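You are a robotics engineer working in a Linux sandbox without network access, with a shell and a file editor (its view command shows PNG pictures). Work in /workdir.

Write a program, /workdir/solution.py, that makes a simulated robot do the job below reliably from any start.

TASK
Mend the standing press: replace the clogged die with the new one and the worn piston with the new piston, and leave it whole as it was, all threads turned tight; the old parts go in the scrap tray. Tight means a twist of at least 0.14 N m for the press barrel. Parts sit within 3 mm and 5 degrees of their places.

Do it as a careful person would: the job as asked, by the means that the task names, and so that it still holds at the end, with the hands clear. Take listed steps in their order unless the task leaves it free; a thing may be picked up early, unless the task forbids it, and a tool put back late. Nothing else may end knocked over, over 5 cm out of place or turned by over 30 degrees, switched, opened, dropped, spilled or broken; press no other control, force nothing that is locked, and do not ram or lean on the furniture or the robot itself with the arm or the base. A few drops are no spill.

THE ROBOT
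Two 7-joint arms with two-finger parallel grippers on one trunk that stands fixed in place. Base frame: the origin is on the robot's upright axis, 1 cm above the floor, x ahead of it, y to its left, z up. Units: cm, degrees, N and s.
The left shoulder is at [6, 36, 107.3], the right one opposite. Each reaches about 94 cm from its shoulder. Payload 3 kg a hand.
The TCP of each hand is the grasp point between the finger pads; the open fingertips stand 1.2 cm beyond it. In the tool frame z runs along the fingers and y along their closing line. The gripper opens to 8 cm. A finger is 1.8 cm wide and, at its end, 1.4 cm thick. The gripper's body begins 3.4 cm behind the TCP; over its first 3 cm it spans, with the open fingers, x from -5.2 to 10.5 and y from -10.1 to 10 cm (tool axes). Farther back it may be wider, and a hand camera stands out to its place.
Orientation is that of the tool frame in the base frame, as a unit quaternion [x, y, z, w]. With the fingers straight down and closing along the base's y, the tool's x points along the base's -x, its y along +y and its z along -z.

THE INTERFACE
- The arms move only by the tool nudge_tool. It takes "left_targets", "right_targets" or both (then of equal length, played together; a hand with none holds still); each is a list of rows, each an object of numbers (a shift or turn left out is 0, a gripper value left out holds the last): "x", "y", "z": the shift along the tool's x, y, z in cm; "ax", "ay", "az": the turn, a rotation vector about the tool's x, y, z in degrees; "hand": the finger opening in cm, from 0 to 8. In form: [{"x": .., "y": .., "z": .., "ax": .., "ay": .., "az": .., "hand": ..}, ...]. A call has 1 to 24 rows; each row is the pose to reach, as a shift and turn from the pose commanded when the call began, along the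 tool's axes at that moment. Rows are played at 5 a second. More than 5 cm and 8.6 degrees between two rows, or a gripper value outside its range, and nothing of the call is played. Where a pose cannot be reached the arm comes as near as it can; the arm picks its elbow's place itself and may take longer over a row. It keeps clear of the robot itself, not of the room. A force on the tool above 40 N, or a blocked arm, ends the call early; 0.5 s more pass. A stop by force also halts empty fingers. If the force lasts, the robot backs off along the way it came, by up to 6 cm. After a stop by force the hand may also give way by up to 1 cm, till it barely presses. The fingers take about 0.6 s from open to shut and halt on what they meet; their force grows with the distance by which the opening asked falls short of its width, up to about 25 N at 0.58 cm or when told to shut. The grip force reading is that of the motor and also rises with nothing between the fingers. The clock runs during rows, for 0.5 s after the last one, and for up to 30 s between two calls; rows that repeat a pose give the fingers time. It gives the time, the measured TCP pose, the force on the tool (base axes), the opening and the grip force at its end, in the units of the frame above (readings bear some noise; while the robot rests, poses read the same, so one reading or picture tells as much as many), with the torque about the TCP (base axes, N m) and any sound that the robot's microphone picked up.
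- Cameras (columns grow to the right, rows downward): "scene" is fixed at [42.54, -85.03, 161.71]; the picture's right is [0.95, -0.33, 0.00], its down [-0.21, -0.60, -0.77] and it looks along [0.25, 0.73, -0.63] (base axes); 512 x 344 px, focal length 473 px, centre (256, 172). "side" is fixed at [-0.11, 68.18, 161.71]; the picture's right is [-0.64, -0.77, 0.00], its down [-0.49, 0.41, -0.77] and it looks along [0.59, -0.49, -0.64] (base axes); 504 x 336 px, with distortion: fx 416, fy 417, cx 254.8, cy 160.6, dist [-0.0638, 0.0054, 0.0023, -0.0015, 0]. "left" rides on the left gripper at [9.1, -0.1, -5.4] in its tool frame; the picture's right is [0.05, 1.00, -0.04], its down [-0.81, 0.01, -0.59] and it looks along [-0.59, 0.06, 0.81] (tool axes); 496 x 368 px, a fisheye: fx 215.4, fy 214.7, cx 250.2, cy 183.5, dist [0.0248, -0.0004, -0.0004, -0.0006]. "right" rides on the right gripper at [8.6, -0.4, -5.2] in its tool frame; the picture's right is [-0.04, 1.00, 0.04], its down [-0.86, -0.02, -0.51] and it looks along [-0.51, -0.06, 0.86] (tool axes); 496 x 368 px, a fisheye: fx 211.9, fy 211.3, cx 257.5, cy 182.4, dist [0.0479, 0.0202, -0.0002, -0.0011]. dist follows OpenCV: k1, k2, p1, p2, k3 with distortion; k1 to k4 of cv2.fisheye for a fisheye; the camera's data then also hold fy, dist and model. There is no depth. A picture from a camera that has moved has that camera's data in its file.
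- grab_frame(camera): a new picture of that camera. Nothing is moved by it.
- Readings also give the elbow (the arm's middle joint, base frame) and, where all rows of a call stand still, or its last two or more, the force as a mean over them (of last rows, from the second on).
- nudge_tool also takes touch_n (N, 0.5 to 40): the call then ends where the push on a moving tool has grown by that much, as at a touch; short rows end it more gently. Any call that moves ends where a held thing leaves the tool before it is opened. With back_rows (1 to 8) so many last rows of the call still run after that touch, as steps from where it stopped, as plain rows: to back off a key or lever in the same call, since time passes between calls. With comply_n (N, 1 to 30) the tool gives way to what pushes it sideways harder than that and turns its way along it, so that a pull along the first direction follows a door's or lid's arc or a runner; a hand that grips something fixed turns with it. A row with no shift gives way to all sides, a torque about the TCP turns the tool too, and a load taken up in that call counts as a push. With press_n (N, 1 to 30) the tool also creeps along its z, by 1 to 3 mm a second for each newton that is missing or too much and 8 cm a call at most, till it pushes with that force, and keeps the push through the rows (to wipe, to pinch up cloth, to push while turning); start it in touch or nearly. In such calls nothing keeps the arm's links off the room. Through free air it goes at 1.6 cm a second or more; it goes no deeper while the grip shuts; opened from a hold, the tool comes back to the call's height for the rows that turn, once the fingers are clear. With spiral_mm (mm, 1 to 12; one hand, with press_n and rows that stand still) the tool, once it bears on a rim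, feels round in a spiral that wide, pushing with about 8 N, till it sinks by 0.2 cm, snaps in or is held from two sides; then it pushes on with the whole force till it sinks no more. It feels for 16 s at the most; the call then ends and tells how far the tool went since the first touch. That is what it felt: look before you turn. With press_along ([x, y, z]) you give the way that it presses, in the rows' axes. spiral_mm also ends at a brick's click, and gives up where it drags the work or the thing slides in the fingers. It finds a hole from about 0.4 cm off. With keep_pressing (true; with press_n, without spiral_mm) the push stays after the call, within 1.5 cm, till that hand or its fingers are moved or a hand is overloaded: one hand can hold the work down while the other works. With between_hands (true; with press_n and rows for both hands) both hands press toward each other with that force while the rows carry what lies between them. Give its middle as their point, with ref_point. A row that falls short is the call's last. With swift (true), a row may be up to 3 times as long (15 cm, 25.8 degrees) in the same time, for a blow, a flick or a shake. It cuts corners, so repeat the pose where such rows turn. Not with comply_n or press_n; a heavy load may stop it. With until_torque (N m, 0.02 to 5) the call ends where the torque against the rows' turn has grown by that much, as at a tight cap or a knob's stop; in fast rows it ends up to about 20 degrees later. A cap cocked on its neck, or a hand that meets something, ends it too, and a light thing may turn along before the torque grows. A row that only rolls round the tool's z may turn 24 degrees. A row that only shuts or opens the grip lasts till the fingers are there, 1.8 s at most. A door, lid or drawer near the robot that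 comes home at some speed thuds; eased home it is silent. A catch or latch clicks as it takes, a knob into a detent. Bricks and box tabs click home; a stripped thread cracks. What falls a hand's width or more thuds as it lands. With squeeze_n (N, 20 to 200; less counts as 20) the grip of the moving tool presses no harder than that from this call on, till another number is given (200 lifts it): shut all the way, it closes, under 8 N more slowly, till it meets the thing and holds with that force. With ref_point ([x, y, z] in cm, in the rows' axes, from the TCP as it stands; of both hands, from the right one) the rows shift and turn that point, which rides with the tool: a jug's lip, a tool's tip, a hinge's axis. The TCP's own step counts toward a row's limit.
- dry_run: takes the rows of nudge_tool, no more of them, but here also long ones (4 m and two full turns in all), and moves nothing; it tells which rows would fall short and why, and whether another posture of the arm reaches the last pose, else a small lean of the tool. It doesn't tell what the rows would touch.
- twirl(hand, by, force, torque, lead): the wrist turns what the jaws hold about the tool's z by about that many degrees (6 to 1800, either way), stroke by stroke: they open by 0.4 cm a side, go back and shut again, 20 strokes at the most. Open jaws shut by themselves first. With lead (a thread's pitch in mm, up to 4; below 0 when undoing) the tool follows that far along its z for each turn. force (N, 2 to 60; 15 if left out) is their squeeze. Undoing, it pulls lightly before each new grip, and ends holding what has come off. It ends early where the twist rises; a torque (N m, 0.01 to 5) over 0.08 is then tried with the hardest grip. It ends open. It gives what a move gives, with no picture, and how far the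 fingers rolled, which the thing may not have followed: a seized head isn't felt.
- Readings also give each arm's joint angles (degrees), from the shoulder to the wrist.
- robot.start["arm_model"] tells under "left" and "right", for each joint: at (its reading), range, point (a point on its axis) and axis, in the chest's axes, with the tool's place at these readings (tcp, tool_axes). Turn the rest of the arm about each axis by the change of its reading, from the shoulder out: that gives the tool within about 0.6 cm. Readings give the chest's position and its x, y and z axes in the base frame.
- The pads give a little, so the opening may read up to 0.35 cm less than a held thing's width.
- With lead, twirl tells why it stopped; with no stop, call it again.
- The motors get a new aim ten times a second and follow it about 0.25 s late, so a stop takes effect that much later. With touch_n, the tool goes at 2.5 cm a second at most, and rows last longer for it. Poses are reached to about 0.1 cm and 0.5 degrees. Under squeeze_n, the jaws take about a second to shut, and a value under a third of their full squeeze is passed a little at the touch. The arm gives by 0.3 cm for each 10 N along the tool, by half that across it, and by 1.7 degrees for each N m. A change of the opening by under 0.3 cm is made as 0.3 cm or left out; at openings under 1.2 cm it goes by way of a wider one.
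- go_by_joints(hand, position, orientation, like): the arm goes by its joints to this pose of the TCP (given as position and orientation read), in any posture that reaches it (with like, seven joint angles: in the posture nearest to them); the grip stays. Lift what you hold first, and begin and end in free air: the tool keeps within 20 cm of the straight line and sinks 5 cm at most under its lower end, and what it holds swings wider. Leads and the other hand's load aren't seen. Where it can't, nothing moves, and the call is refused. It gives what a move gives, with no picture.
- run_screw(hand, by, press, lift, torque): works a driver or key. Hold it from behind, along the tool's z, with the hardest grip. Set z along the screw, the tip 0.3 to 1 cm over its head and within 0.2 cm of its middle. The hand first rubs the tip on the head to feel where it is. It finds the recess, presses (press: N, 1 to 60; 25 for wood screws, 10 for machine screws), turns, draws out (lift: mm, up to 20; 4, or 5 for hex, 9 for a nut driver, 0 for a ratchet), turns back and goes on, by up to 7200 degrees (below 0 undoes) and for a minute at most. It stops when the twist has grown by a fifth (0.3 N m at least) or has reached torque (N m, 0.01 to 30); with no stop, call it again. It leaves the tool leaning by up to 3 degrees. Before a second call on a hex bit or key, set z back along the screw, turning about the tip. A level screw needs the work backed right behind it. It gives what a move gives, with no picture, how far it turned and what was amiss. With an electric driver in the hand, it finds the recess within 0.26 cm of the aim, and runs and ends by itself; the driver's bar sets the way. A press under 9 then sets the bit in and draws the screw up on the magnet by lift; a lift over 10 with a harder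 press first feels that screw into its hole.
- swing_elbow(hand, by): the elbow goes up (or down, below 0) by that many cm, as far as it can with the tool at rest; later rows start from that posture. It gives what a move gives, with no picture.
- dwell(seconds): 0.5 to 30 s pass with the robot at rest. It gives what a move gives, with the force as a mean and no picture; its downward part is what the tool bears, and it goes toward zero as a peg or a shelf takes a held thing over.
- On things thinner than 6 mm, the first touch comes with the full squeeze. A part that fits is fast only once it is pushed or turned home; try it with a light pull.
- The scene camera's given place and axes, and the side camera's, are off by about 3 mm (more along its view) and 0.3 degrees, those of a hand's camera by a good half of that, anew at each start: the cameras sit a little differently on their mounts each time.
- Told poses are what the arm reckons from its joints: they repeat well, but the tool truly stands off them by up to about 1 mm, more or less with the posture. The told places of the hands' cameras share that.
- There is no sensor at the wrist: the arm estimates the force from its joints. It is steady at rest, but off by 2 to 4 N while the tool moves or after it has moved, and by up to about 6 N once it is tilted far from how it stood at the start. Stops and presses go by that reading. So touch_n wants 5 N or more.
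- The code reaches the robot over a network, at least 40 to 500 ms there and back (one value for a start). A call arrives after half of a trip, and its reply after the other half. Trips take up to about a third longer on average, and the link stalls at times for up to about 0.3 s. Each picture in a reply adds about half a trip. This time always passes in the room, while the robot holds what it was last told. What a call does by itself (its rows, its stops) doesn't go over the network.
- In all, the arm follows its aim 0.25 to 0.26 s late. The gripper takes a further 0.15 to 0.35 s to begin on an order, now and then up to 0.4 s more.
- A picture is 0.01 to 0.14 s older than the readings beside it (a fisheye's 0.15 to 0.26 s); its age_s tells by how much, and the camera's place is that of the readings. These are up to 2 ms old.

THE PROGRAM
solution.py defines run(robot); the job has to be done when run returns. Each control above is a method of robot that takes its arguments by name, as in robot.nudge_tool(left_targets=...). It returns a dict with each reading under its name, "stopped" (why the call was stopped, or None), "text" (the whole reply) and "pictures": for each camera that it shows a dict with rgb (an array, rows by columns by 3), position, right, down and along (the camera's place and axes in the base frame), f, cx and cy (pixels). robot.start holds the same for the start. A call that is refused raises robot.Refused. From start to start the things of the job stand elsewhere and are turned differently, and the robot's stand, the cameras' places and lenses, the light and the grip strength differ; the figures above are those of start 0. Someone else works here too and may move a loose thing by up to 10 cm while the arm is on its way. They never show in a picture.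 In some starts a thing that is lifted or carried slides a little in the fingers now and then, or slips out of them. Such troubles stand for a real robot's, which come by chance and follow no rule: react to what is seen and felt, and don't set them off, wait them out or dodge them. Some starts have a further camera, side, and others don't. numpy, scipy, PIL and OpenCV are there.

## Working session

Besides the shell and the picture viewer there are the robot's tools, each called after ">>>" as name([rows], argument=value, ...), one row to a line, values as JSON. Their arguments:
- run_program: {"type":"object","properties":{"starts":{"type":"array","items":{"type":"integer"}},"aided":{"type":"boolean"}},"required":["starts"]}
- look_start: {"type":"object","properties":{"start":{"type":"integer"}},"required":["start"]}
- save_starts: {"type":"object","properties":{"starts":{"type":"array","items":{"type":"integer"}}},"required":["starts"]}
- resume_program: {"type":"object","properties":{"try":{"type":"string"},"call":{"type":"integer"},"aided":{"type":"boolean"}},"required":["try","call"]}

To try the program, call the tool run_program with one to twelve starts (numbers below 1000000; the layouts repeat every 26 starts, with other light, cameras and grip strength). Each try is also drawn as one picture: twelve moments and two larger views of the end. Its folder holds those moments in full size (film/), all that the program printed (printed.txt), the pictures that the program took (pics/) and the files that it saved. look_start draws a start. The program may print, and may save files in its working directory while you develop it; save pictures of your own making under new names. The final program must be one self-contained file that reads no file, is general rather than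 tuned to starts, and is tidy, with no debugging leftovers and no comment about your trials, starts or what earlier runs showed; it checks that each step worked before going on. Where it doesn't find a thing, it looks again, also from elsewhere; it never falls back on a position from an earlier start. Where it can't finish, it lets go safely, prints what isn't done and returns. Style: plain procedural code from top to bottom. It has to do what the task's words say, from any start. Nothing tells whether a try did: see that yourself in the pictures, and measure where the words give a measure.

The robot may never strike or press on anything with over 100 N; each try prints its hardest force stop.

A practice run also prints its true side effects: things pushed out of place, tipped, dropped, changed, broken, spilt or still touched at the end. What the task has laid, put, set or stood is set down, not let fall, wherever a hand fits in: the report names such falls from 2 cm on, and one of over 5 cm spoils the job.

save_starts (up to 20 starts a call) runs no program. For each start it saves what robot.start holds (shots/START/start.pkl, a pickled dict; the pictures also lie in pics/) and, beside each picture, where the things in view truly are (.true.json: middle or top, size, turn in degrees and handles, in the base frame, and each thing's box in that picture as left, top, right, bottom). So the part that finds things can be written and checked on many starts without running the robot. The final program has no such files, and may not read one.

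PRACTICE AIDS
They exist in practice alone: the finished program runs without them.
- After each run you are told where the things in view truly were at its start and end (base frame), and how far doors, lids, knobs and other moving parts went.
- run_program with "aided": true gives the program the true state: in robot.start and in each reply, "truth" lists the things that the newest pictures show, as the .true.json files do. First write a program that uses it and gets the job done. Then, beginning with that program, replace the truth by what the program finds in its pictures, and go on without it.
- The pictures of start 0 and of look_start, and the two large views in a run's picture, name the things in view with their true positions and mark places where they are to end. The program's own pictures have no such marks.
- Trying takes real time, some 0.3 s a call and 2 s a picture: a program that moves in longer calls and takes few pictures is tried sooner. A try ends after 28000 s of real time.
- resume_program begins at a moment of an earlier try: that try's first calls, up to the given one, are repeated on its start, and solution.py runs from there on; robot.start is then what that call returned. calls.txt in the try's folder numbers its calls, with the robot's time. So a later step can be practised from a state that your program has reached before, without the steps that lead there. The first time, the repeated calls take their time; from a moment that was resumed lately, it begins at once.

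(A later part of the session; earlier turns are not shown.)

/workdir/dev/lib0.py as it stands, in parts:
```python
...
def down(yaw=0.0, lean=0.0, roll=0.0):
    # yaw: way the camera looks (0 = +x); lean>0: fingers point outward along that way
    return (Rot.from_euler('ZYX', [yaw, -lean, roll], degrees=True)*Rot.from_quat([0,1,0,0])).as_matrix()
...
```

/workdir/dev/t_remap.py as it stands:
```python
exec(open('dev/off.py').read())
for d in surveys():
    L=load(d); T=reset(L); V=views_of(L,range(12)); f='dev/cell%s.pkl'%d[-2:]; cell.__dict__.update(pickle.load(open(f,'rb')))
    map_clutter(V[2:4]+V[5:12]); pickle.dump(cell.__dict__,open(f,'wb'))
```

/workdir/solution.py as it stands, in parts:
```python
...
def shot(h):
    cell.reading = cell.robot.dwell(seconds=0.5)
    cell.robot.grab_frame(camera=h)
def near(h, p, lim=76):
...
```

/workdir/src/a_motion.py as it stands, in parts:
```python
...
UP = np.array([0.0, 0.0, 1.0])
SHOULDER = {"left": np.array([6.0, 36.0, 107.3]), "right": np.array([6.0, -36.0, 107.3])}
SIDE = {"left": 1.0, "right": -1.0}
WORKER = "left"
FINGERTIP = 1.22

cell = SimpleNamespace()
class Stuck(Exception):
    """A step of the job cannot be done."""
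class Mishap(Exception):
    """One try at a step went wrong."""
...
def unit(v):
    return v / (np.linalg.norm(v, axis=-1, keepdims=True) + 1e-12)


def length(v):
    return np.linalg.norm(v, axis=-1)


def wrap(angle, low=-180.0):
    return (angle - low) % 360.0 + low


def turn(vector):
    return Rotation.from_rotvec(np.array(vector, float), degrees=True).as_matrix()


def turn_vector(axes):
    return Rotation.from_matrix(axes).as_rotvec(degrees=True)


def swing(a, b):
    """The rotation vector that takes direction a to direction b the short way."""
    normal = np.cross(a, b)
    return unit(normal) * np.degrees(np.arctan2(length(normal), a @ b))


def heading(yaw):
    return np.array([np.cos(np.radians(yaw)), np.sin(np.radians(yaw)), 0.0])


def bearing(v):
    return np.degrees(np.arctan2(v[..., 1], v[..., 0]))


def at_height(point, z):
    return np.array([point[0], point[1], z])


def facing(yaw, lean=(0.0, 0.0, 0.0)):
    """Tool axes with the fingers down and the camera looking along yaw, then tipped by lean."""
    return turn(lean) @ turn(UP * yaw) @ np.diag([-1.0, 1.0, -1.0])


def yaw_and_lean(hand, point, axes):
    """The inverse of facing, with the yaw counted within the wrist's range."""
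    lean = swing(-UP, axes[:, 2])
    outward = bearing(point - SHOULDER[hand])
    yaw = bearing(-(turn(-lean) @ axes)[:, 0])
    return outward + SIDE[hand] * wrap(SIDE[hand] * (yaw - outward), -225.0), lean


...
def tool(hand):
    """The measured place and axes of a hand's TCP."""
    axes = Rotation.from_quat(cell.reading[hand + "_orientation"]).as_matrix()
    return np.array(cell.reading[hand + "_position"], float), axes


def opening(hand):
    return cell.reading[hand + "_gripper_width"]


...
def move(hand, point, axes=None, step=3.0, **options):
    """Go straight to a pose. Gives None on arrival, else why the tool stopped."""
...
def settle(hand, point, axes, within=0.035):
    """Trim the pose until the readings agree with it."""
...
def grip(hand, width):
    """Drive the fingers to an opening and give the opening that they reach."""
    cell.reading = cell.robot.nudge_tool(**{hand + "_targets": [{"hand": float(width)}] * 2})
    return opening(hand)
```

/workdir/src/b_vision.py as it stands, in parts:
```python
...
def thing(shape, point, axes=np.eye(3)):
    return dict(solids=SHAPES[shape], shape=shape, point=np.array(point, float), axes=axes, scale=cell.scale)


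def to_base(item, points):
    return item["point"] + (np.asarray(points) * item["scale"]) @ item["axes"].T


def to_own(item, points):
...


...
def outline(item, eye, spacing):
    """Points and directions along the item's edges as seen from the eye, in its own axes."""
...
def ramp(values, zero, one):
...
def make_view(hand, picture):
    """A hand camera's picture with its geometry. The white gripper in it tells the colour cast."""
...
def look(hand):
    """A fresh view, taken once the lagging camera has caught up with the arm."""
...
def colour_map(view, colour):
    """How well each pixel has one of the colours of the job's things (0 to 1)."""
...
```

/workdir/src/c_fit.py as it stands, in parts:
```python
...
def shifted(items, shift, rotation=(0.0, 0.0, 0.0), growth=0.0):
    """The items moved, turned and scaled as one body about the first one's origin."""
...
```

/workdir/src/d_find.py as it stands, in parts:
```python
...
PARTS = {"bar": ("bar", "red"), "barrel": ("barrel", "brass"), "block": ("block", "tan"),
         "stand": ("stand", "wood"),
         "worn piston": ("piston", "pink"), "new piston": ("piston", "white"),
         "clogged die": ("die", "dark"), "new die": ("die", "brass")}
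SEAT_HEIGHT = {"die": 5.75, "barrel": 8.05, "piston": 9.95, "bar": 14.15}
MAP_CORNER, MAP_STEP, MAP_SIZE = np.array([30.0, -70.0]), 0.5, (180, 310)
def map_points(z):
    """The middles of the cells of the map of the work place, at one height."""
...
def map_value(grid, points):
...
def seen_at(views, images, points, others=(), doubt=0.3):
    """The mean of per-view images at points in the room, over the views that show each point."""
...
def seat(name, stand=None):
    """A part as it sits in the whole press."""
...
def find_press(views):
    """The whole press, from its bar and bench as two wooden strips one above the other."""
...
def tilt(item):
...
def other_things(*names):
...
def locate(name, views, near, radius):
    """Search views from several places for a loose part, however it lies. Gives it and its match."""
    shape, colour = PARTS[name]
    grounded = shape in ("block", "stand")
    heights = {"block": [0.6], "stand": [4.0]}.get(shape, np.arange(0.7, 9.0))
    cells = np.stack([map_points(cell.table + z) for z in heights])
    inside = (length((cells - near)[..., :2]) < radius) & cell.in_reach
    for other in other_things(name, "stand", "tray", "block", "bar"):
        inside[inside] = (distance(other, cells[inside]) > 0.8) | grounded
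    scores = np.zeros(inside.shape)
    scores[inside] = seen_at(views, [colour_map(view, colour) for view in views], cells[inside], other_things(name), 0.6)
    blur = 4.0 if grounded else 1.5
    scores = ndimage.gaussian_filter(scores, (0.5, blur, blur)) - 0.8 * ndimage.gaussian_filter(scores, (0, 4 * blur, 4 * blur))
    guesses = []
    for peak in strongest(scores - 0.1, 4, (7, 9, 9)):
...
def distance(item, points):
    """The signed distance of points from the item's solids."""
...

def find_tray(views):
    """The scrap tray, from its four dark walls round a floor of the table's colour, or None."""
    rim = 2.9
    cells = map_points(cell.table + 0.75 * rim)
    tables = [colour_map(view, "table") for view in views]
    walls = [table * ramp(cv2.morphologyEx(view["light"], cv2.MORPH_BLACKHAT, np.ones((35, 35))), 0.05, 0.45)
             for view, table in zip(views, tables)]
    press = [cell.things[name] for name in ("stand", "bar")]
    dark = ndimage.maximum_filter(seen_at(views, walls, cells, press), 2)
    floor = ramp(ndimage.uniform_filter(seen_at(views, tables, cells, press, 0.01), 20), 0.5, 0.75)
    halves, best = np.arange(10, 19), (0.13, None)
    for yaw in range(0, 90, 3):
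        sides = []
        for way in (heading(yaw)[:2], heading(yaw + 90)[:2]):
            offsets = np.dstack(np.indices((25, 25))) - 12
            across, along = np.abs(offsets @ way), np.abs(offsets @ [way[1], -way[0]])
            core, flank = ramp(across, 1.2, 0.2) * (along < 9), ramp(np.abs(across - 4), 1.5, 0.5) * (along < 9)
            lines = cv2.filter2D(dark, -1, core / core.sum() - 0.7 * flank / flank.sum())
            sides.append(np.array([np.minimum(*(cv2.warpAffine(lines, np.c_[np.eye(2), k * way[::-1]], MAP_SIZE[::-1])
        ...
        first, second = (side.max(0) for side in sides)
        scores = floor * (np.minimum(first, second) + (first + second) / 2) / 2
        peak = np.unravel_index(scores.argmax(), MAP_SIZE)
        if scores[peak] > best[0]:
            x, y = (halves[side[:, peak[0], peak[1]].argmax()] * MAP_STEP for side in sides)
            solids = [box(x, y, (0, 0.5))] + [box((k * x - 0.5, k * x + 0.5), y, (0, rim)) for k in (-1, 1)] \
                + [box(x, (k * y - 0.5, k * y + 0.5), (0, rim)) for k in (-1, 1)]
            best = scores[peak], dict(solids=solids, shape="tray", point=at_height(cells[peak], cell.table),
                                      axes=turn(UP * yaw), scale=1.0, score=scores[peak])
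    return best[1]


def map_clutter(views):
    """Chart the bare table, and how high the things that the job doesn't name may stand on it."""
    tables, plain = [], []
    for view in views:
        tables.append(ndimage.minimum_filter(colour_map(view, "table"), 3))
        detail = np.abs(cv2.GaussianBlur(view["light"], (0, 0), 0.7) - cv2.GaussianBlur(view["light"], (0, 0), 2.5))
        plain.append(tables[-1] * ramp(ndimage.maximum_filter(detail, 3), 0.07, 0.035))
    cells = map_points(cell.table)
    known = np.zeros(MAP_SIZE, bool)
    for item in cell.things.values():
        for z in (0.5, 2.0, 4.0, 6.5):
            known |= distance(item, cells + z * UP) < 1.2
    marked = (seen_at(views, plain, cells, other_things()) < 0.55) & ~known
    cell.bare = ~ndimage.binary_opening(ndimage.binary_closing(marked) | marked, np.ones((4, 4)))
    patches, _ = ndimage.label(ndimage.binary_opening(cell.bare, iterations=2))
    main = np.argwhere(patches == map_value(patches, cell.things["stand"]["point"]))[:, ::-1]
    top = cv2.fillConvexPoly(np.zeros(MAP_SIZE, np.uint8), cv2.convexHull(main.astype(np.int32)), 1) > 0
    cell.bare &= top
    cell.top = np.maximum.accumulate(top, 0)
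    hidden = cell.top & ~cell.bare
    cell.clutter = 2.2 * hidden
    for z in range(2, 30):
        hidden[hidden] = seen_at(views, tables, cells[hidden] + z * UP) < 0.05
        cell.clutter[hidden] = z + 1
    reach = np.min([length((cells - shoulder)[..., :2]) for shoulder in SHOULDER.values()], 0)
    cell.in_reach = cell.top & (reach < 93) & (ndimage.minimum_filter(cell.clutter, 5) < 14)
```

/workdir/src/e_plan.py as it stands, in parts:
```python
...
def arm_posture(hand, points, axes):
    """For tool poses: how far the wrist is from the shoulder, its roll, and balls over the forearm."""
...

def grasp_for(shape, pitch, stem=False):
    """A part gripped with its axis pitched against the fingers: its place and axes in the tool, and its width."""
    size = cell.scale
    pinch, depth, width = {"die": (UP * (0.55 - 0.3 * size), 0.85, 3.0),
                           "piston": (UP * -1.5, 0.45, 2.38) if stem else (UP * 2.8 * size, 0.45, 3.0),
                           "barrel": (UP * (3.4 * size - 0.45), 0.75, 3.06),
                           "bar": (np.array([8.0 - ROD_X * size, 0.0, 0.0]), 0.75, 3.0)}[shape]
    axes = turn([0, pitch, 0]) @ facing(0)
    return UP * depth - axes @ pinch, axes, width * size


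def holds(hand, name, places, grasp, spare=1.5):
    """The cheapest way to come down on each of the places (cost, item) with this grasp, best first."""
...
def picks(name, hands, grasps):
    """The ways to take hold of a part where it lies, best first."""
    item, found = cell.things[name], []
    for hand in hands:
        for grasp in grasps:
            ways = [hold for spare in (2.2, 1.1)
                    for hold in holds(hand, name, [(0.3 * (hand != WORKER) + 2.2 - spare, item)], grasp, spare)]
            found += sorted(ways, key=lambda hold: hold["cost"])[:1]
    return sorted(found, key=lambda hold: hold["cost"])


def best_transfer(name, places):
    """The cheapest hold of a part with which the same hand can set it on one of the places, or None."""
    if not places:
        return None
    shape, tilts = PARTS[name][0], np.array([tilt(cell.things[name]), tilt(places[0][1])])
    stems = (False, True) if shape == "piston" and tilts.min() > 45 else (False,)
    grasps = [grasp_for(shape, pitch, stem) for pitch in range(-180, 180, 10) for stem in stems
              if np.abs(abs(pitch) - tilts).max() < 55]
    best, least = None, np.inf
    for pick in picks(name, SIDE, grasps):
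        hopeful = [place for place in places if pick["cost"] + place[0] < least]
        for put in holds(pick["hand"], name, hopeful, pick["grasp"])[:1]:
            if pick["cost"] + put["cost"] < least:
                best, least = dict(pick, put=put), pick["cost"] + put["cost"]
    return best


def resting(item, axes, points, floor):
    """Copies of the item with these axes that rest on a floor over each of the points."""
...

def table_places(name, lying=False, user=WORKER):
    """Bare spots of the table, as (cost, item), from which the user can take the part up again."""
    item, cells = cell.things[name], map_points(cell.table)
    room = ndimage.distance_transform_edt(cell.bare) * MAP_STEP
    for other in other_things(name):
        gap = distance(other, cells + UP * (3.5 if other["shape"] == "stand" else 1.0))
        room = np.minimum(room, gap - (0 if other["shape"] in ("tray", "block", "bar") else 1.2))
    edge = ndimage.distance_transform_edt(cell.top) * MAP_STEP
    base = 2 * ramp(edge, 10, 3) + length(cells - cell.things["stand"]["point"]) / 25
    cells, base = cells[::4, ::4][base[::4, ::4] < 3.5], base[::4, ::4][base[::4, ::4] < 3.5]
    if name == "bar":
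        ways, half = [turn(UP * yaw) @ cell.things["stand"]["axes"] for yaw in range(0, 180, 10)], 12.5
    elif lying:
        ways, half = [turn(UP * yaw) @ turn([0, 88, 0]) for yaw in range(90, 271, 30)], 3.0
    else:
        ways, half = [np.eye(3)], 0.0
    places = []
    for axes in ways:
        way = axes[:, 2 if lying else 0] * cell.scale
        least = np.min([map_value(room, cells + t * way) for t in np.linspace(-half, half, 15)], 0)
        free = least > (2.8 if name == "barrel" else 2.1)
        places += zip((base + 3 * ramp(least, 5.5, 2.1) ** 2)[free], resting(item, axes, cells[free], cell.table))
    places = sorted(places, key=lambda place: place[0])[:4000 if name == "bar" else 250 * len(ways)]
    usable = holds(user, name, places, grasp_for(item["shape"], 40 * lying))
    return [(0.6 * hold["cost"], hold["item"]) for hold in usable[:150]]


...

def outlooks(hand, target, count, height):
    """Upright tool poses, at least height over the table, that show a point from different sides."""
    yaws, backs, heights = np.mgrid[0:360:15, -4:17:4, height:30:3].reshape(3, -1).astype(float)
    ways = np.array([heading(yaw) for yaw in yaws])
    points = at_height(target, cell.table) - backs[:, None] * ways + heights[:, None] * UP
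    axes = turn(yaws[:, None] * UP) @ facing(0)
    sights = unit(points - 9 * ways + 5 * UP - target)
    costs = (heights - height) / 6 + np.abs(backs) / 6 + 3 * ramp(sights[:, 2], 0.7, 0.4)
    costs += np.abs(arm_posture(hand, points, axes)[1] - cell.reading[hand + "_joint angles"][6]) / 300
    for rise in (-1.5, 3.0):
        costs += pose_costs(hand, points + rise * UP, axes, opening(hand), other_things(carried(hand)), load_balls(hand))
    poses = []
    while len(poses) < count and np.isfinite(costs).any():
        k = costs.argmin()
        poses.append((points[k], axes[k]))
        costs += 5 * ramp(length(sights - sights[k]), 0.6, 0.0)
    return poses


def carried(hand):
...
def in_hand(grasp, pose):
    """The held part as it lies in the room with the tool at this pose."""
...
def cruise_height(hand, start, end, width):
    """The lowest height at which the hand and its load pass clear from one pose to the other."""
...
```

View /workdir/v/a.png

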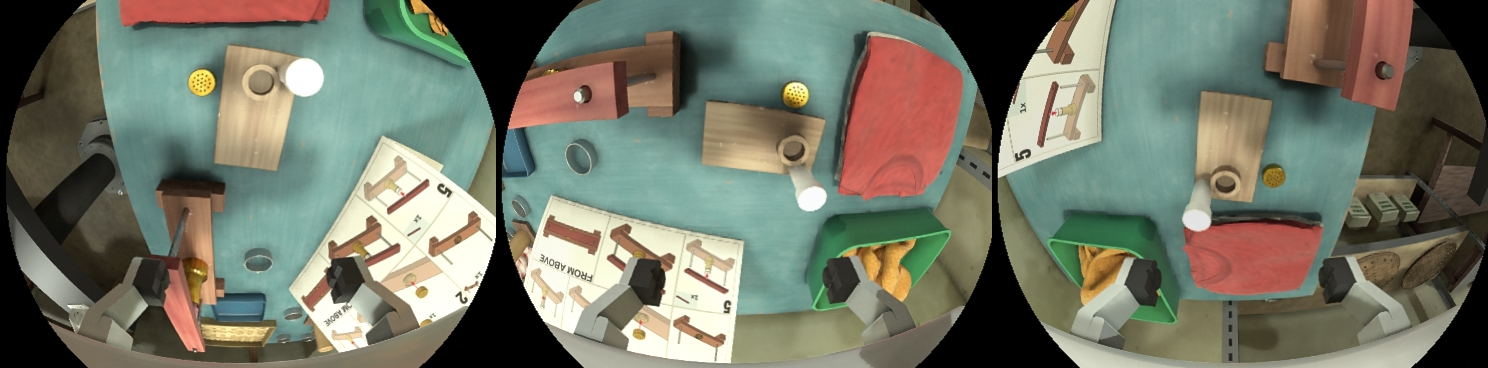

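```bash
cd /workdir && python - <<'E'
s=open('src/e_plan.py').read()
a=s.index('def table_places'); b=s.index('def outlooks')
s=s[:a]+'''def table_places(name, lying=False):
    """Bare spots of the table, as (cost, item), from which the part can be taken up again."""
    item, cells = cell.things[name], map_points(cell.table)
    edge = ndimage.distance_transform_edt(cell.top) * MAP_STEP
    room = ndimage.distance_transform_edt(cell.bare | (edge < 1.5) & cell.top.any(0)) * MAP_STEP
    for other in other_things(name):
        gap = distance(other, cells + UP * (3.5 if other["shape"] == "stand" else 1.0))
        room = np.minimum(room, gap - (0 if other["shape"] in ("tray", "block", "bar") else 1.2))
    cells = cells[::4, ::4][((length(cells - cell.things["stand"]["point"]) < 45) & (edge > 3.5))[::4, ::4]]
    base = 2.5 * ramp(map_value(edge, cells), 10, 3) + length(cells - cell.things["stand"]["point"]) / 25
    if name == "bar":
        ways, half = [turn(UP * yaw) @ cell.things["stand"]["axes"] for yaw in range(0, 180, 10)], 12.5
    elif lying:
        ways, half = [turn(UP * yaw) @ turn([0, 88, 0]) for yaw in range(90, 271, 30)], 3.0
    else:
        ways, half = [np.eye(3)], 0.0
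    places = []
    for axes in ways:
        spine = cells + np.linspace(-half, half, 15)[:, None, None] * axes[:, 2 if lying else 0] * cell.scale
        least = map_value(room, spine).min(0)
        costs = base + 3 * ramp(least, 5.5, 2.1) ** 2 + 12 * (map_value(edge, spine) < 1.5).mean(0)
        free = least > (2.8 if name == "barrel" else 2.1)
        places += zip(costs[free], resting(item, axes, cells[free], cell.table))
    places = sorted(places, key=lambda place: place[0])[:4000 if name == "bar" else 250 * len(ways)]
    user = nearer_hand(cell.things["tray"]["point"]) if name in SCRAP else WORKER
    usable = holds(user, name, places, grasp_for(item["shape"], 40 * lying))
    return [(0.6 * hold["cost"], hold["item"]) for hold in usable[:150]]


def nearer_hand(point):
    return min(SHOULDER, key=lambda hand: length(point - SHOULDER[hand]))


def tray_places(name, lying=False):
    """Free spots on the scrap tray's floor, as (cost, item). The piston leaves a way in for the die."""
    tray, item, places = cell.things["tray"], cell.things[name], []
    spots = np.mgrid[-1:1.1:0.5, -1:1.1:0.5, 0:1].reshape(3, -1).T
    points = to_base(tray, spots * (tray["solids"][0][2] - (4.8 if lying else 3.2)))
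    outward = bearing(tray["point"] - SHOULDER[nearer_hand(tray["point"])])
    if lying:
        ways, points = [turn(UP * yaw) @ turn([0, 88, 0]) for yaw in range(0, 360, 45)], points[[0, 4, 20, 24]]
    else:
        ways = [turn(heading(outward - 90) * tip) for tip in ((0, 12, 24) if name == "clogged die" else (0,))]
    for axes in ways:
        for place in resting(item, axes, points, cell.table + 0.45):
            rim = to_base(place, outline(place, place["point"] + [50, 0, 0], 0.8)[0])
            gap = min(distance(other, rim).min() for other in other_things(name, "tray"))
            if gap > 0.6:
                places.append((2 * ramp(gap, 2.5, 0.6), place))
    if name == "worn piston":
        for k, (cost, cell.things[name]) in enumerate(places):
            later = tray_places("clogged die")
            costs = [hold["cost"] for hand in SIDE for pitch in (-20, 0, 20)
                     for hold in holds(hand, "clogged die", later, grasp_for("die", pitch))]
            places[k] = cost + min(costs, default=15), cell.things[name]
        cell.things[name] = item
    return places


'''+s[b:]
open('src/e_plan.py','w').write(s)
s=open('src/d_find.py').read()
s=s.replace('SEAT_HEIGHT = {','SCRAP = ("worn piston", "clogged die")\nSEAT_HEIGHT = {')
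s=s.replace("ndimage.binary_closing(marked) | marked","ndimage.binary_closing(marked, iterations=2) | marked")
open('src/d_find.py','w').write(s)
E
python dev/t_remap.py; timeout 400 python dev/t_plan.py 28 34 35 37 43 46 48 49| sed 's/|[^|]*| L0([0-9.]*) L0([0-9.]*)/|/' | cut -c1-200
```

```text
28 bar L0>0(3.0) worn p R20>20(3.4) barrel L0>0(0.3) clogge R0>24(1.4) | new pi NONE new pi L4>2(3.3) new pi L48>40(4.8) | L0(0.1) L0(0.0) | L0(1.4) L0(0.1) 8s
34 bar L0>0(3.3) worn p R20>20(4.0) barrel L0>0(1.1) clogge R30>30(5.3) | | L0(1.4) L0(0.0) | L0(1.7) L0(0.1) 7s
35 bar L0>0(7.4) worn p R0>0(1.0) barrel L10>10(1.9) clogge R10>3(1.4) | new pi L10>10(2.1) | L0(0.5) L0(0.1) | L0(1.4) L0(0.1) 7s
37 bar L0>0(5.4) worn p R30>30(13.5) barrel L10>10(1.6) clogge R10>34(6.3) | | L0(0.0) L0(0.3) | L0(3.2) L0(0.1) 5s
43 bar L0>0(6.5) worn p R20>20(3.7) barrel L0>0(0.7) clogge R20>20(4.3) | new pi NONE new pi L3>2(6.2) new pi L38>50(8.0) | L0(0.0) L0(0.0) | L0(3.0) L0(0.1) 8s
46 bar L10>10(11.2) worn p R20>20(4.2) barrel L0>0(0.4) clogge R20>9(5.4) new di L30>30(6.6) | new pi NONE new pi L7>8(4.1) new pi L48>40(4.7) | L0(0.0) L0(0.0) | L0(7.9) L0(0.1) 10s
48 bar NONE worn p R0>0(2.2) barrel NONE clogge NONE new di L10>10(3.6) | L0(0.4) NONE barrel NONE barrel NONE barrel NONE | | L0(0.1) L0(0.1) 8s
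49 bar L10>10(3.6) worn p R0>0(1.9) barrel L10>10(1.1) clogge L10>2(2.2) | | L0(0.0) L0(0.1) | L0(1.3) L0(5.4) 7s
```

```bash
cd /workdir && python - <<'E'
s=open('src/e_plan.py').read()
s=s.replace('''def grasp_for(shape, pitch, stem=False):''','''def grasp_for(shape, pitch, low=False):''')
s=s.replace('''(UP * -1.5, 0.45, 2.38) if stem else''','''(UP * -1.5, 0.45, 2.38) if low else''')
s=s.replace('''"barrel": (UP * (3.4 * size - 0.45), 0.75, 3.06),''','''"barrel": (UP * -2.3, 0.45, 4.44) if low else (UP * (3.4 * size - 0.45), 0.75, 3.06),''')
s=s.replace('''    stems = (False, True) if shape == "piston" and tilts.min() > 45 else (False,)
    grasps = [grasp_for(shape, pitch, stem) for pitch in range(-180, 180, 10) for stem in stems''','''    ends = (False, True) if tilts.min() > 45 else (False,)
    grasps = [grasp_for(shape, pitch, low) for pitch in range(-180, 180, 10) for low in ends''')
s=s.replace('''        ways, half = [turn(UP * yaw) @ turn([0, 88, 0]) for yaw in range(90, 271, 30)], 3.0''','''        tip = 35 if item["shape"] == "die" else 88
        ways, half = [turn(UP * yaw) @ turn([0, tip, 0]) for yaw in range(90, 271, 30)], 3.0''')
s=s.replace('''    user = nearer_hand(cell.things["tray"]["point"]) if name in SCRAP else WORKER
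    usable = holds(user, name, places, grasp_for(item["shape"], 40 * lying))
    return [(0.6 * hold["cost"], hold["item"]) for hold in usable[:150]]
''','''    users = [nearer_hand(cell.things["tray"]["point"])] if name in SCRAP else fitters()
    usable = [(0.6 * hold["cost"] + 4 * k, hold["item"]) for k, user in enumerate(users)
              for hold in holds(user, name, places, grasp_for(item["shape"], 40 * lying))]
    return sorted(usable, key=lambda place: place[0])[:150]


def fitters():
    """The hands that reach the press with their fingers straight down."""
    point = to_base(cell.things["stand"], [UP * NECK_TOP, UP * (ROD_TOP + 6)])
    return [hand for hand in SIDE if arm_posture(hand, point, np.array([facing(0)] * 2))[0].max() < 70.8]
''')
s=s.replace('0.3 * (hand != WORKER)','0.3 * (hand == "right")')
open('src/e_plan.py','w').write(s)
s=open('src/a_motion.py').read()
s=s.replace('WORKER = "left"\n','')
open('src/a_motion.py','w').write(s)
s=open('src/d_find.py').read()
s=s.replace('''def find_tray(views):''','''def dark_walls(view):
    return colour_map(view, "table") * ramp(cv2.morphologyEx(view["light"], cv2.MORPH_BLACKHAT, np.ones((35, 35))), 0.05, 0.45)


def find_tray(views):''')
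s=s.replace('''    walls = [table * ramp(cv2.morphologyEx(view["light"], cv2.MORPH_BLACKHAT, np.ones((35, 35))), 0.05, 0.45)
             for view, table in zip(views, tables)]
    press = [cell.things[name] for name in ("stand", "bar")]
    dark = ndimage.maximum_filter(seen_at(views, walls, cells, press), 2)
    floor = ramp(ndimage.uniform_filter(seen_at(views, tables, cells, press, 0.01), 20), 0.5, 0.75)
''','''    dark = ndimage.maximum_filter(seen_at(views, map(dark_walls, views), cells, other_things("tray")), 2)
    floor = ramp(ndimage.uniform_filter(seen_at(views, tables, cells, other_things("tray"), 0.01), 20), 0.4, 0.65)
''').replace(", scale=1.0, score=scores[peak])",", scale=1.0)")
open('src/d_find.py','w').write(s)
E
cat > src/f_watch.py <<'E'


# ---------------------------------------------------------------- getting about and keeping watch

def fly(hand, point, axes):
    """Go up, across and down to a pose, clear of all that is known."""
    start, start_axes = cell.aim[hand]
    z = cruise_height(hand, (start, start_axes), (point, axes), opening(hand))
    for leg in ((at_height(start, z), start_axes), (at_height(point, z), axes), (point, axes)):
        if length(leg[0] - cell.aim[hand][0]) > 0.2 or not np.allclose(leg[1], cell.aim[hand][1], atol=0.02):
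            stop = move(hand, *leg)
            if stop:
                raise Mishap(f"the {hand} hand stopped on its way ({stop})")


def park(hand):
    point = np.array([44.0, 44.0 * SIDE[hand], 106.0])
    if length(tool(hand)[0] - point) > 2:
        fly(hand, point, facing(0))


def travel(hand, point, axes):
    """Take a hand to a pose, with the other one out of its way."""
    park("right" if hand == "left" else "left")
    fly(hand, point, axes)


def rise(hand, by):
    return move(hand, cell.aim[hand][0] + UP * by, step=0.7)


def lower(hand, point, axes, beyond=0.5):
    """Come down on a pose till something is touched. Gives how far above the pose that was."""
    if tool(hand)[0][2] < point[2] + 0.8 or not move(hand, point + 0.45 * UP, axes, step=0.22, touch_n=7):
        move(hand, point - beyond * UP, axes, step=0.08, touch_n=6)
    return tool(hand)[0][2] - point[2]


def feel(hand, point):
    """Touch a top with the shut fingers. Gives how far above the point it lies."""
    pose = point + UP * FINGERTIP, facing(bearing(cell.things["stand"]["axes"][:, 0]) - 45)
    travel(hand, pose[0] + 2.5 * UP, pose[1])
    grip(hand, 0)
    height = lower(hand, *pose, beyond=1.5)
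    if height > 0.35:
        rise(hand, 0.5)
        height += lower(hand, pose[0] + height * UP, pose[1])
    rise(hand, 2.5)
    return height


def look_from(hand, point, roll):
    """A view with the fingers down at a point, or as near to it as the arm reaches."""
    outward = at_height(point - SHOULDER[hand], 0)
    travel(hand, point - unit(outward) * max(0, length(outward) - 75), facing(bearing(outward) + SIDE[hand] * roll))
    return look(hand)


def press_parts():
    return [cell.things[name] for name in ("stand", *cell.mounted)]


def place_press(stand):
    cell.things["stand"] = stand
    cell.things.update({name: seat(name) for name in cell.mounted})


def refit_press(views):
    """Follow small shifts of the press. Tells whether the views show it about where it was."""
    parts = press_parts()
    items, share = fit(lambda n: shifted(parts, [n[0], n[1], 0], UP * n[2]), [0.4, 0.4, 2], views,
                       other_things("stand", *cell.mounted), (8, 5, 3, 2, 2), 0.4)
    if share > 0.45:
        place_press(items[0])
    return share > 0.45


def refit(name, views):
    """Follow small shifts of a loose thing. Tells whether the views show it about where it was."""
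    item = cell.things[name]
    if name == "tray":
        walls = to_base(item, [middle + t * half * (half == half.max()) + half * UP / 2
                               for _, middle, half in item["solids"][1:] for t in np.linspace(-0.7, 0.7, 9)])
        shown, dark = (seen_at(views, images, walls, other_things(name), 0.01).sum() for images in (
            [view["clear"] for view in views], [ndimage.maximum_filter(dark_walls(view), 15) for view in views]))
        return dark > 0.35 * shown - 1
    item, match = judge(name, item, views, [0.5, 0.5, 1e-4, 1e-4, 1e-4, 4], (8, 5, 3, 2))
    if match > 0.42:
        cell.things[name] = item
    return match > 0.42


def shows(view, name):
    """Whether a view ought to show most of a thing, from near by."""
    item = cell.things[name]
    points = to_base(item, outline(item, view["eye"], 1.0)[0])
    return length(item["point"] - view["tool"][0]) < 20 and \
        seen_at([view], [view["clear"]], points, other_things(name), 0.01).mean() > 0.7


def review(view, target):
    """Check in a view that the target and the things round it are still in their places."""
    target = "stand" if target in cell.mounted else target
    for name in list(cell.things):
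        if name not in (*cell.mounted, carried(view["hand"])) and (name == target or shows(view, name)):
            before = dict(cell.things)
            if not (refit_press([view]) if name == "stand" else refit(name, [view])):
                cell.lost.append(name)
            if name != target:
                cell.things = before
    if cell.lost:
        raise Mishap("not seen in place: " + ", ".join(cell.lost))


def views_round(target, count, height):
    """Views of a point from several sides."""
    hand = cell.held["hand"] if cell.held else nearer_hand(target + [0, 8, 0])
    if not cell.held and opening(hand) < 7:
        grip(hand, 8)
    views = []
    for pose in outlooks(hand, target, count, height):
        travel(hand, *pose)
        views.append(look(hand))
    return views


def study(name, near):
    """Find a part's pose from close by. Tells whether it is there."""
    item, match = locate(name, views_round(near, 3, 13), near, 14 if name in ("bar", "stand") else 6)
    if match > 0.52:
        cell.things[name] = item
    return match > 0.52


def seek(name):
    """Look for a thing round its last place, then over the rest of the table."""
    stand = cell.things["stand"]
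    last = cell.things.get(name, stand)["point"]
    for target in [last] + [to_base(stand, [x, -8, 0]) for x in (22, -22, 0, 42, -42)]:
        views = views_round(at_height(target, cell.table), 3, 20)
        if name == "tray":
            tray = find_tray(views)
            if tray:
                cell.things[name] = tray
                return
        else:
            item, match = locate(name, views, target, 26)
            if match > 0.35 and study(name, item["point"]):
                return place_press(cell.things["stand"])
    if name != "block":
        raise Stuck(f"the {name} is nowhere to be seen")
    cell.things.pop(name, None)


def first_sight():
    """The stand's rough pose, from high above the table."""
    views = [make_view(hand, cell.reading["pictures"][hand]) for hand in SIDE if hand in cell.reading["pictures"]]
    for x, y, yaw in ((62, 20, 0), (70, 30, 60), (66, 16, -30)):
        for hand in sorted(SIDE, key=lambda hand: SIDE[hand] * tool(hand)[0][1]):
            move(hand, np.array([x, 4 + SIDE[hand] * y, 110.0]), facing(-SIDE[hand] * yaw))
            views.append(look(hand))
        stand = find_press(views)
        if stand:
            return stand
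    raise Stuck("the press is nowhere to be seen")


def measure_press(views, trim_spread=()):
    """Fit the whole press's place, height and size."""
    parts = press_parts()
    items, share = fit(lambda n: shifted(parts, n[:3], UP * n[3], n[4]), [1.5, 1.5, 1.5, 4, 0.04], views,
                       reaches=(10, 7, 5, 3, 2, 2), spacing=0.6, trim_spread=trim_spread)
    place_press(items[0])
    cell.table, cell.scale = items[0]["point"][2], items[0]["scale"]
    return share


def survey():
    """Find the press, the tray and the spares, chart the table, and true up both hand cameras."""
    stand = first_sight()
    place_press(stand)
    cell.table = stand["point"][2]
    over = [look_from("left", stand["point"] + 27 * UP, roll) for roll in (0, 90)]
    place_press(find_press(over) or stand)
    measure_press(over)
    stand = cell.things["stand"]
    over += [look_from("left", stand["point"] + 21 * UP, roll) for roll in (90, 0, -90, -180)]
    beside = [look_from("left", to_base(stand, [22, -8, 22]), roll) for roll in (-90, 0, 90)]
    if measure_press(over + beside, [0.2, 0.2, 0.001, 0.2, 0.2, 0.2]) < 0.5:
        raise Mishap("the press doesn't show clearly")
    height = feel("left", to_base(cell.things["bar"], 0.7 * UP))
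    if abs(height) > 1.2:
        raise Mishap("the bar isn't felt where it is seen")
    cell.trim["left"] = cell.trim["left"] - height * np.eye(6)[2]
    cell.table += height
    place_press(shifted(press_parts(), height * UP)[0])

    across = [look_from("right", to_base(stand, [x, -4, z]), roll)
              for x, z, roll in ((-22, 26, 0), (-22, 26, -90), (-6, 23, -150), (-6, 23, -30), (-6, 23, 90))]
    fit(lambda n: press_parts(), [], across, reaches=(7, 5, 3, 2, 2), spacing=0.6, trim_spread=[0.2] * 6)
    tray = find_tray(across[:2] + over[:2])
    if tray:
        cell.things["tray"] = tray
    map_clutter(over + beside + across)
    for name in ("block", "new piston", "new die"):
        item, match = locate(name, beside + over[-2:], stand["point"], 45)
        if match > 0.4:
            cell.things[name] = item
    map_clutter(over + beside + across)
    for name in ("tray", "new piston", "new die"):
        if name not in cell.things or name != "tray" and not study(name, cell.things[name]["point"]):
            seek(name)
E
cat > src/g_job.py <<'E'


# ---------------------------------------------------------------- taking up and setting down

def fit_grasp(view, grasp, spread):
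    """Fit the held part in a view, by shifts along the tool's axes and a pitch. Gives the grasp and its match."""
    point, axes = view["tool"]
    guess = in_hand(grasp, view["tool"])
    (item,), share = fit(lambda n: shifted([guess], axes @ n[:3], axes[:, 1] * n[3]), spread, [view],
                         other_things(cell.held["name"]), (8, 5, 3, 2, 2), 0.15)
    return ((item["point"] - point) @ axes, axes.T @ item["axes"], grasp[2]), share


def note_grasp(name, hand):
    """Measure how a part that still rests on its support lies in the shut fingers."""
    view, item = look(hand), cell.things[name]
    point, axes = view["tool"]
    cell.held = dict(name=name, hand=hand)
    # The pads centre the part between them and square it up.
    axis = item["axes"][:, 2] @ axes
    lie = turn([0, np.degrees(np.arctan2(-axis[0], -axis[2])), 0]) @ facing(0)
    grasp = (item["point"] - point) @ axes * [1, 0, 1], lie, opening(hand)
    grasp, _ = fit_grasp(view, grasp, [0.15, 0.03, 1e-4, 1e-4])
    cell.held.update(grasp=grasp, first=grasp, seeming=fit_grasp(view, grasp, [0.4, 0.03, 0.4, 6]))


def check_grasp(view):
    """See whether the held part has slid since it was gripped. Gives how far it has since the last check."""
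    held = cell.held
    if opening(held["hand"]) < held["grasp"][2] - 1.0:
        raise Mishap(f"the {held['name']} has slipped out")
    (seeming, clarity), before = held["seeming"], held["grasp"]
    grasp, share = fit_grasp(view, before, [0.4, 0.03, 0.4, 6])
    shift, pitch = grasp[0] - seeming[0], turn_vector(grasp[1] @ seeming[1].T)
    if length(shift) > 0.06 or length(pitch) > 0.7:
        held["grasp"] = held["first"][0] + shift, turn(pitch) @ held["first"][1], grasp[2]
    cell.things[held["name"]] = in_hand(held["grasp"], view["tool"])
    return length(held["grasp"][0] - before[0]) + 0.05 * length(turn_vector(held["grasp"][1] @ before[1].T))


def reach_for(name, hold):
    """Bring the open fingers round a part, after a last look at it."""
    hand, before = hold["hand"], cell.things[name]
    grip(hand, hold["width"])
    travel(hand, hold["point"] + 4 * UP, hold["axes"])
    review(look(hand), name)
    change = cell.things[name]["axes"] @ before["axes"].T
    point, axes = cell.things[name]["point"] + change @ (hold["point"] - before["point"]), change @ hold["axes"]
    if move(hand, point + 3 * UP, axes) or move(hand, point, axes, step=0.2, touch_n=7):
        rise(hand, 4)
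        cell.failed.append((point, axes))
        cell.lost += [name] * (name not in cell.mounted)
        raise Mishap(f"the hand met something on its way to the {name}")
    settle(hand, point, axes, 0.06)


def pick(name, hold):
    """Grip a part and lift it clear of its place."""
    hand = hold["hand"]
    reach_for(name, hold)
    if abs(grip(hand, 0) + 0.1 - hold["grasp"][2]) > 0.45:
        grip(hand, hold["width"])
        cell.failed.append(tool(hand))
        rise(hand, 4)
        cell.lost.append(name)
        raise Mishap(f"the fingers missed the {name}")
    note_grasp(name, hand)
    draw_out(name, hand)


def draw_out(name, hand):
    depth = RIM[PARTS[name][0]] * cell.scale if name in cell.mounted else 0.0
    cell.mounted = [other for other in cell.mounted if other != name]
    stop = move(hand, cell.aim[hand][0] + UP * (depth + 2.5), step=0.4)
    if stop:
        raise Mishap(f"lifting the {name} was stopped ({stop})")


def aligned(goal):
    """The tool pose, near the present one, that brings the held part to the goal."""
    offset, lie, _ = cell.held["grasp"]
    axes = cell.aim[cell.held["hand"]][1]
    axes = turn(swing((axes @ lie)[:, 2], goal["axes"][:, 2])) @ axes
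    if goal["shape"] == "bar":
        axes = turn(UP * wrap(2 * (bearing(goal["axes"][:, 0]) - bearing((axes @ lie)[:, 0]))) / 2) @ axes
    return goal["point"] - axes @ offset, axes


def release():
    """Let go of the held part where it rests, and draw the fingers off it."""
    name, hand, grasp = (cell.held[key] for key in ("name", "hand", "grasp"))
    if opening(hand) < grasp[2] - 1.0:
        raise Mishap(f"the {name} has slipped out")
    cell.things[name] = in_hand(grasp, tool(hand))
    grip(hand, grasp[2] + 0.6)
    grip(hand, grasp[2] + 1.5)
    cell.held = None
    rise(hand, 4)


def set_down(places):
    """Set the held part on the best of the places. Tells whether there was a way to."""
    name, hand = cell.held["name"], cell.held["hand"]
    for _ in range(5):
        puts = holds(hand, name, places, cell.held["grasp"])
        if not puts:
            return False
        goal = puts[0]["item"]
        travel(hand, puts[0]["point"] + 4 * UP, puts[0]["axes"])
        view = look(hand)
        slid = check_grasp(view)
        review(view, "tray" if in_tray(goal) else None)
        if slid > 0.4:
            continue
        point, axes = aligned(goal)
        move(hand, point + 3 * UP, axes)
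        if abs(lower(hand, point, axes, 0.9)) < 0.7:
            release()
            cell.things[name] = dict(goal, point=at_height(cell.things[name]["point"], goal["point"][2]))
            if tilt(goal) > 1 and not study(name, goal["point"]) or tilt(goal) < 1 and not refit(name, [look(hand)]):
                seek(name)
            return True
        rise(hand, 4)
        places = [place for place in places if length(place[1]["point"] - goal["point"]) > 2.5]
    raise Mishap(f"no firm place was found for the {name}")


def transfer(name, places):
    """Move a part to the best of the places. Tells whether there was a way to."""
    if not cell.held:
        hold = best_transfer(name, places)
        if not hold:
            return False
        pick(name, hold)
    return set_down(places)


def in_tray(item):
    tray = cell.things["tray"]
    return (np.abs(to_own(tray, item["point"])) < tray["solids"][0][2] + [-1.5, -1.5, 5]).all()


# ---------------------------------------------------------------- the steps of the job

# How far above its seat a part first meets the rim of its mate; the barrel then lands on its thread.
RIM = {"die": 0.4, "barrel": 0.8, "piston": 5.0, "bar": 1.95}
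THREAD, LEAD = 0.45, 0.15


def put_aside(name):
    """Stand a part on the table; if no grasp allows that, lay it so that the next one does."""
    if not (transfer(name, table_places(name)) or name != "bar" and transfer(name, table_places(name, True))):
        cell.lost += [name] * (name not in cell.mounted and not cell.held)
        raise Mishap(f"there is no way to move the {name}")


def scrap(name):
    for _ in range(3):
        if not transfer(name, tray_places(name, name == "worn piston" and tilt(cell.things[name]) > 45)):
            put_aside(name)
        elif in_tray(cell.things[name]):
            return
    raise Mishap(f"the {name} isn't in the tray")


def roll(hand, by, step, **options):
    """Turn the tool about its own axis, clockwise from above. Gives the stop."""
    count = int(np.ceil(abs(by) / step))
    rows = [{"az": by * k / count} for k in range(1, count + 1)]
    cell.reading = cell.robot.nudge_tool(**{hand + "_targets": rows}, **options)
    cell.aim[hand] = tool(hand)
    return cell.reading["stopped"]


def regrip_barrel(hand, raised, by):
    """Open, wind the wrist back far enough for a turn by this angle, and grip the barrel again."""
    offset, _, width = grasp_for("barrel", 0)
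    point = seat("barrel")["point"] + UP * (offset[2] + raised)
    yaw = bearing(point - SHOULDER[hand]) - 45 * SIDE[hand] + by / 2
    grip(hand, width + 1.5)
    back = yaw_and_lean(hand, *tool(hand))[0] - yaw
    if abs(back) > 5:
        roll(hand, back, 20)
    move(hand, point, facing(yaw))
    settle(hand, point, facing(yaw), 0.05)
    if abs(grip(hand, 0) + 0.1 - width) > 0.45:
        grip(hand, width + 1.5)
        rise(hand, 4)
        raise Mishap("the fingers missed the barrel")


def reach_barrel():
    """Bring a hand's open fingers round the mounted barrel. Gives that hand."""
    ways = picks("barrel", fitters()[:1], [grasp_for("barrel", 0)])
    if not ways:
        raise Stuck("the barrel is out of reach")
    reach_for("barrel", dict(ways[0], point=ways[0]["point"] + THREAD * UP))
    return ways[0]["hand"]


def unscrew(name):
    """Undo the barrel while bearing down on the loose press, and take it off."""
    if name not in cell.mounted:
        return
    hand, turned = reach_barrel(), 0.0
    while turned < 3000:
        regrip_barrel(hand, min(THREAD, LEAD * turned / 360), -240)
        roll(hand, -1, 0.25, press_n=10)
        roll(hand, -240, 10 if not turned else 15, press_n=10 if not turned else 6)
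        turned += 240
        if turned > 360 * (THREAD / LEAD + 0.8):
            regrip_barrel(hand, THREAD - 0.2, 0)
            cell.things[name] = shifted([seat(name)], THREAD * UP)[0]
            note_grasp(name, hand)
            move(hand, cell.aim[hand][0] + 0.7 * UP, step=0.15)
            view, stand = look(hand), cell.things["stand"]
            (seen,), _ = fit(lambda n: shifted([stand], n + 0.35 * UP), [0.2, 0.2, 0.5], [view], other_things("stand"), (9, 6, 4, 2))
            if seen["point"][2] < cell.table + 0.35:
                return draw_out(name, hand)
            move(hand, cell.aim[hand][0] - 0.7 * UP, step=0.15)
            cell.held = None
    raise Stuck("the barrel doesn't come off")


def peck_offsets():
    """Sideways offsets, in tool axes, at which to try a part on its mate: the likeliest first."""
    grid = np.array([[i + j / 2, 0.87 * j, 0] for i in range(-5, 6) for j in range(-3, 4)]) * 0.1
    return grid[np.argsort(length(grid * [0.75, 1, 0]), kind="stable")][:36]


def mate(name):
    """Try the held part on its mate, a little to one side each time, till it goes in, and push it home."""
    hand, shape = cell.held["hand"], PARTS[name][0]
    rim, landing = RIM[shape] * cell.scale, THREAD * (shape == "barrel")
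    hover = rim + (2.0 if shape == "barrel" else 1.2)
    ways = holds(hand, name, [(0, shifted([seat(name)], landing * UP)[0])], cell.held["grasp"], 1.0)
    if not ways:
        return False
    travel(hand, ways[0]["point"] + UP * (hover + 0.5), ways[0]["axes"])
    for k, offset in enumerate(peck_offsets()):
        if k % 6 == 0:
            view = look(hand)
            check_grasp(view)
            review(view, "stand")
            point, axes = aligned(seat(name))
        trial = point + axes @ offset * [1, 1, 0]
        if k == 0:
            move(hand, trial + UP * hover, axes, step=1.0)
        move(hand, trial + UP * (rim + 0.3), axes, step=0.2, touch_n=7)
        settle(hand, trial + UP * (rim + 0.3), axes, 0.025)
        if lower(hand, trial + UP * rim, axes, 0.55) < -0.18:
            if abs(lower(hand, trial + UP * landing, axes)) < 0.25:
                release()
                return True
            break
        move(hand, at_height(tool(hand)[0], point[2] + rim + 0.3), axes)
    move(hand, at_height(tool(hand)[0], point[2] + hover + 1), step=0.4)
    return False


def install(name):
    """Take a part upright, by way of the table if need be, and seat it in the press."""
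    shape = PARTS[name][0]
    for _ in range(6):
        if not cell.held and tilt(cell.things[name]) < 3:
            ways = [way for hand in fitters() for way in picks(name, [hand], [grasp_for(shape, 0)])]
            if ways:
                pick(name, ways[0])
        if cell.held and cell.held["grasp"][1][2, 2] < -0.9 and mate(name):
            cell.mounted.append(name)
            return place_press(cell.things["stand"])
        put_aside(name)
    raise Mishap(f"the {name} doesn't go in")


def tighten(name):
    """Run the barrel down its thread till it stops, and prove its twist and its height."""
    hand, turned = reach_barrel(), 0.0
    while turned < 2200:
        regrip_barrel(hand, max(0.0, THREAD - LEAD * (turned + 120) / 360), 240)
        roll(hand, 1, 0.25, press_n=10)
        stop = roll(hand, 240, 10, press_n=10, until_torque=0.25)
        turned += 240
        if stop:
            break
    regrip_barrel(hand, 0.0, 0)
    roll(hand, 1, 0.25, press_n=10)
    slack = cell.reading[hand + "_moment"][2]
    roll(hand, 24, 1, press_n=10, until_torque=0.27)
    twist = abs(cell.reading[hand + "_moment"][2] - slack)
    grip(hand, opening(hand) + 1.5)
    rise(hand, 3)
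    height = feel(hand, to_base(seat(name), 3.4 * UP))
    print("twist", twist, "height", height)


def recover():
    """Catch up with what a mishap left: a part gone from the fingers, or things gone from their places."""
    if cell.held:
        name, hand, grasp = (cell.held[key] for key in ("name", "hand", "grasp"))
        cell.things[name] = in_hand(grasp, tool(hand))
        if grip(hand, 0) < grasp[2] - 1.0:
            cell.held = None
            cell.lost.append(name)
            rise(hand, 6)
    while cell.lost:
        seek(cell.lost[0])
        del cell.lost[0]


def persevere(step, *names):
    """Do a step, and try it again after a mishap."""
    for _ in range(10):
        try:
            recover()
            return step(*names)
        except Mishap as mishap:
            print(f"{step.__name__} {' '.join(names)}: {mishap}")
    raise Stuck("too many tries")


def run(robot):
    vars(cell).update(robot=robot, reading=robot.start, scale=1.0, things={}, held=None, failed=[], lost=[],
                      mounted=["bar", "worn piston", "barrel", "clogged die"], clutter=np.zeros(MAP_SIZE),
                      trim={hand: np.zeros(6) for hand in SIDE}, casts={hand: [[0, 0]] for hand in SIDE})
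    cell.aim = {hand: tool(hand) for hand in SIDE}
    steps = [(survey,), (put_aside, "bar"), (scrap, "worn piston"), (unscrew, "barrel"), (put_aside, "barrel"),
             (scrap, "clogged die"), (install, "new die"), (install, "barrel"), (tighten, "barrel"),
             (install, "new piston"), (install, "bar"), (park, "left"), (park, "right")]
    try:
        while steps:
            persevere(*steps[0])
            del steps[0]
        print("The press is mended.")
    except (Stuck, robot.Refused) as trouble:
        print(f"Stopped, as {trouble}. Not done:", ", ".join(" ".join([step.__name__, *names]) for step, *names in steps))
E
cat > dev/wrap.py <<'E'

# ---- development logging (not part of the final program)
import pickle as _pk, time as _time, traceback as _tb, sys as _sys, copy as _copy, functools as _ft
np.set_printoptions(precision=2, suppress=True, linewidth=200)
class _Proxy:
    def __init__(s, robot):
        s._r = robot; s.start = robot.start; s.Refused = robot.Refused; s.n = 0; s.maps = None
        s.f = open('log.pkl', 'wb'); s.T = {}; s.t0 = _time.time(); s._rec('start', {}, robot.start)
    def _rec(s, name, kw, r):
        for t in r.get('truth') or []:
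            if 'centre' in t: s.T[t['name']] = t
            elif 'top' in t: s.T[t['name'] + ' top'] = t
        stack = [f.name for f in _tb.extract_stack() if not f.name.startswith(('_', '<'))]
        stack = stack[stack.index('persevere') + 1:-1] if 'persevere' in stack else []
        e = dict(n=s.n, name=name, kw=kw, reply=dict(r), stack=stack, real=_time.time() - s.t0, cpu=_time.process_time())
        if name == 'grab_frame':
            e['cell'] = {k: v for k, v in vars(cell).items() if k not in ('robot', 'reading', 'bare', 'top', 'clutter', 'in_reach', 'views')}
            if cell.clutter is not s.maps:
                s.maps = cell.clutter; e['maps'] = {k: v for k, v in vars(cell).items() if k in ('bare', 'top', 'clutter', 'in_reach')}
        _pk.dump(e, s.f); s.f.flush(); s.n += 1
        if r.get('stopped') and 'as was asked' not in r['stopped'] and 'amount asked' not in r['stopped']: print(s.n - 1, '  STOP', r['stopped'], stack)
    def __getattr__(s, name):
        def call(**kw):
            r = getattr(s._r, name)(**kw); s._rec(name, kw, r); return r
        return call
def _short(x):
    if isinstance(x, dict) and 'solids' in x: return '%s t%.0f' % (x['point'], tilt(x))
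    if isinstance(x, dict) and 'cost' in x: return '%s lean%.0f c%.1f' % (x['hand'], length(swing(-UP, x['axes'][:, 2])), x['cost'])
    if isinstance(x, (bool, np.bool_, str)) or x is None: return str(x)
    if isinstance(x, (float, np.floating)): return '%.2f' % x
    if isinstance(x, tuple) and len(x) == 3 and np.shape(x[1]) == (3, 3): return '%s p%.1f w%.2f' % (x[0], np.degrees(np.arctan2(-x[1][0, 2], -x[1][2, 2])), x[2])
    if isinstance(x, tuple): return ' '.join(_short(y) for y in x)
    return ''
def _trace(f, before=False):
    @_ft.wraps(f)
    def _g(*a, **k):
        if before: print(PX.n, '==', f.__name__, _short(a), 't%.0f' % cell.reading['clock'])
        r = f(*a, **k)
        if not before: print(PX.n - 1, '  ', f.__name__, ' '.join(x for x in a if isinstance(x, str)), '->', _short(r))
        return r
    return _g
for _n in 'survey put_aside scrap unscrew install tighten mate pick seek set_down inspect'.split():
    if _n in globals(): globals()[_n] = _trace(globals()[_n], True)
for _n in 'lower feel measure_press locate find_tray fit_grasp check_grasp'.split(): globals()[_n] = _trace(globals()[_n])
_fit, _judge = fit, judge
def fit(*a, **k):
    r = _fit(*a, **k)
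    if _sys._getframe(1).f_code.co_name in ('refit_press', 'unscrew'): print(PX.n - 1, '   press', r[0][0]['point'] - cell.things['stand']['point'], '%.2f' % r[1])
    return r
def judge(name, item, *a, **k):
    r = _judge(name, item, *a, **k)
    if _sys._getframe(1).f_code.co_name in ('refit', 'inspect', 'seated'): print(PX.n - 1, '   refit', name, r[0]['point'] - item['point'], 't%.1f %.2f' % (tilt(r[0]), r[1]))
    return r
_run = run
def run(robot):
    global PX
    PX = _Proxy(robot); out = _sys.stdout; _sys.stdout = open('out.txt', 'w', buffering=1)
    try: _run(PX)
    except Exception: _tb.print_exc(file=_sys.stdout)
    finally: _sys.stdout.close(); _sys.stdout = out; print(open('out.txt').read().strip().split('\n')[-1][:90], '|', PX.n, 'calls', round(_time.time() - PX.t0), 's')
E
cat src/*.py dev/wrap.py > solution.py && python -c "import solution" && df -h /workdir | tail -1
```

```text
/dev/vda        252G  2.1G   80G   3% /
```

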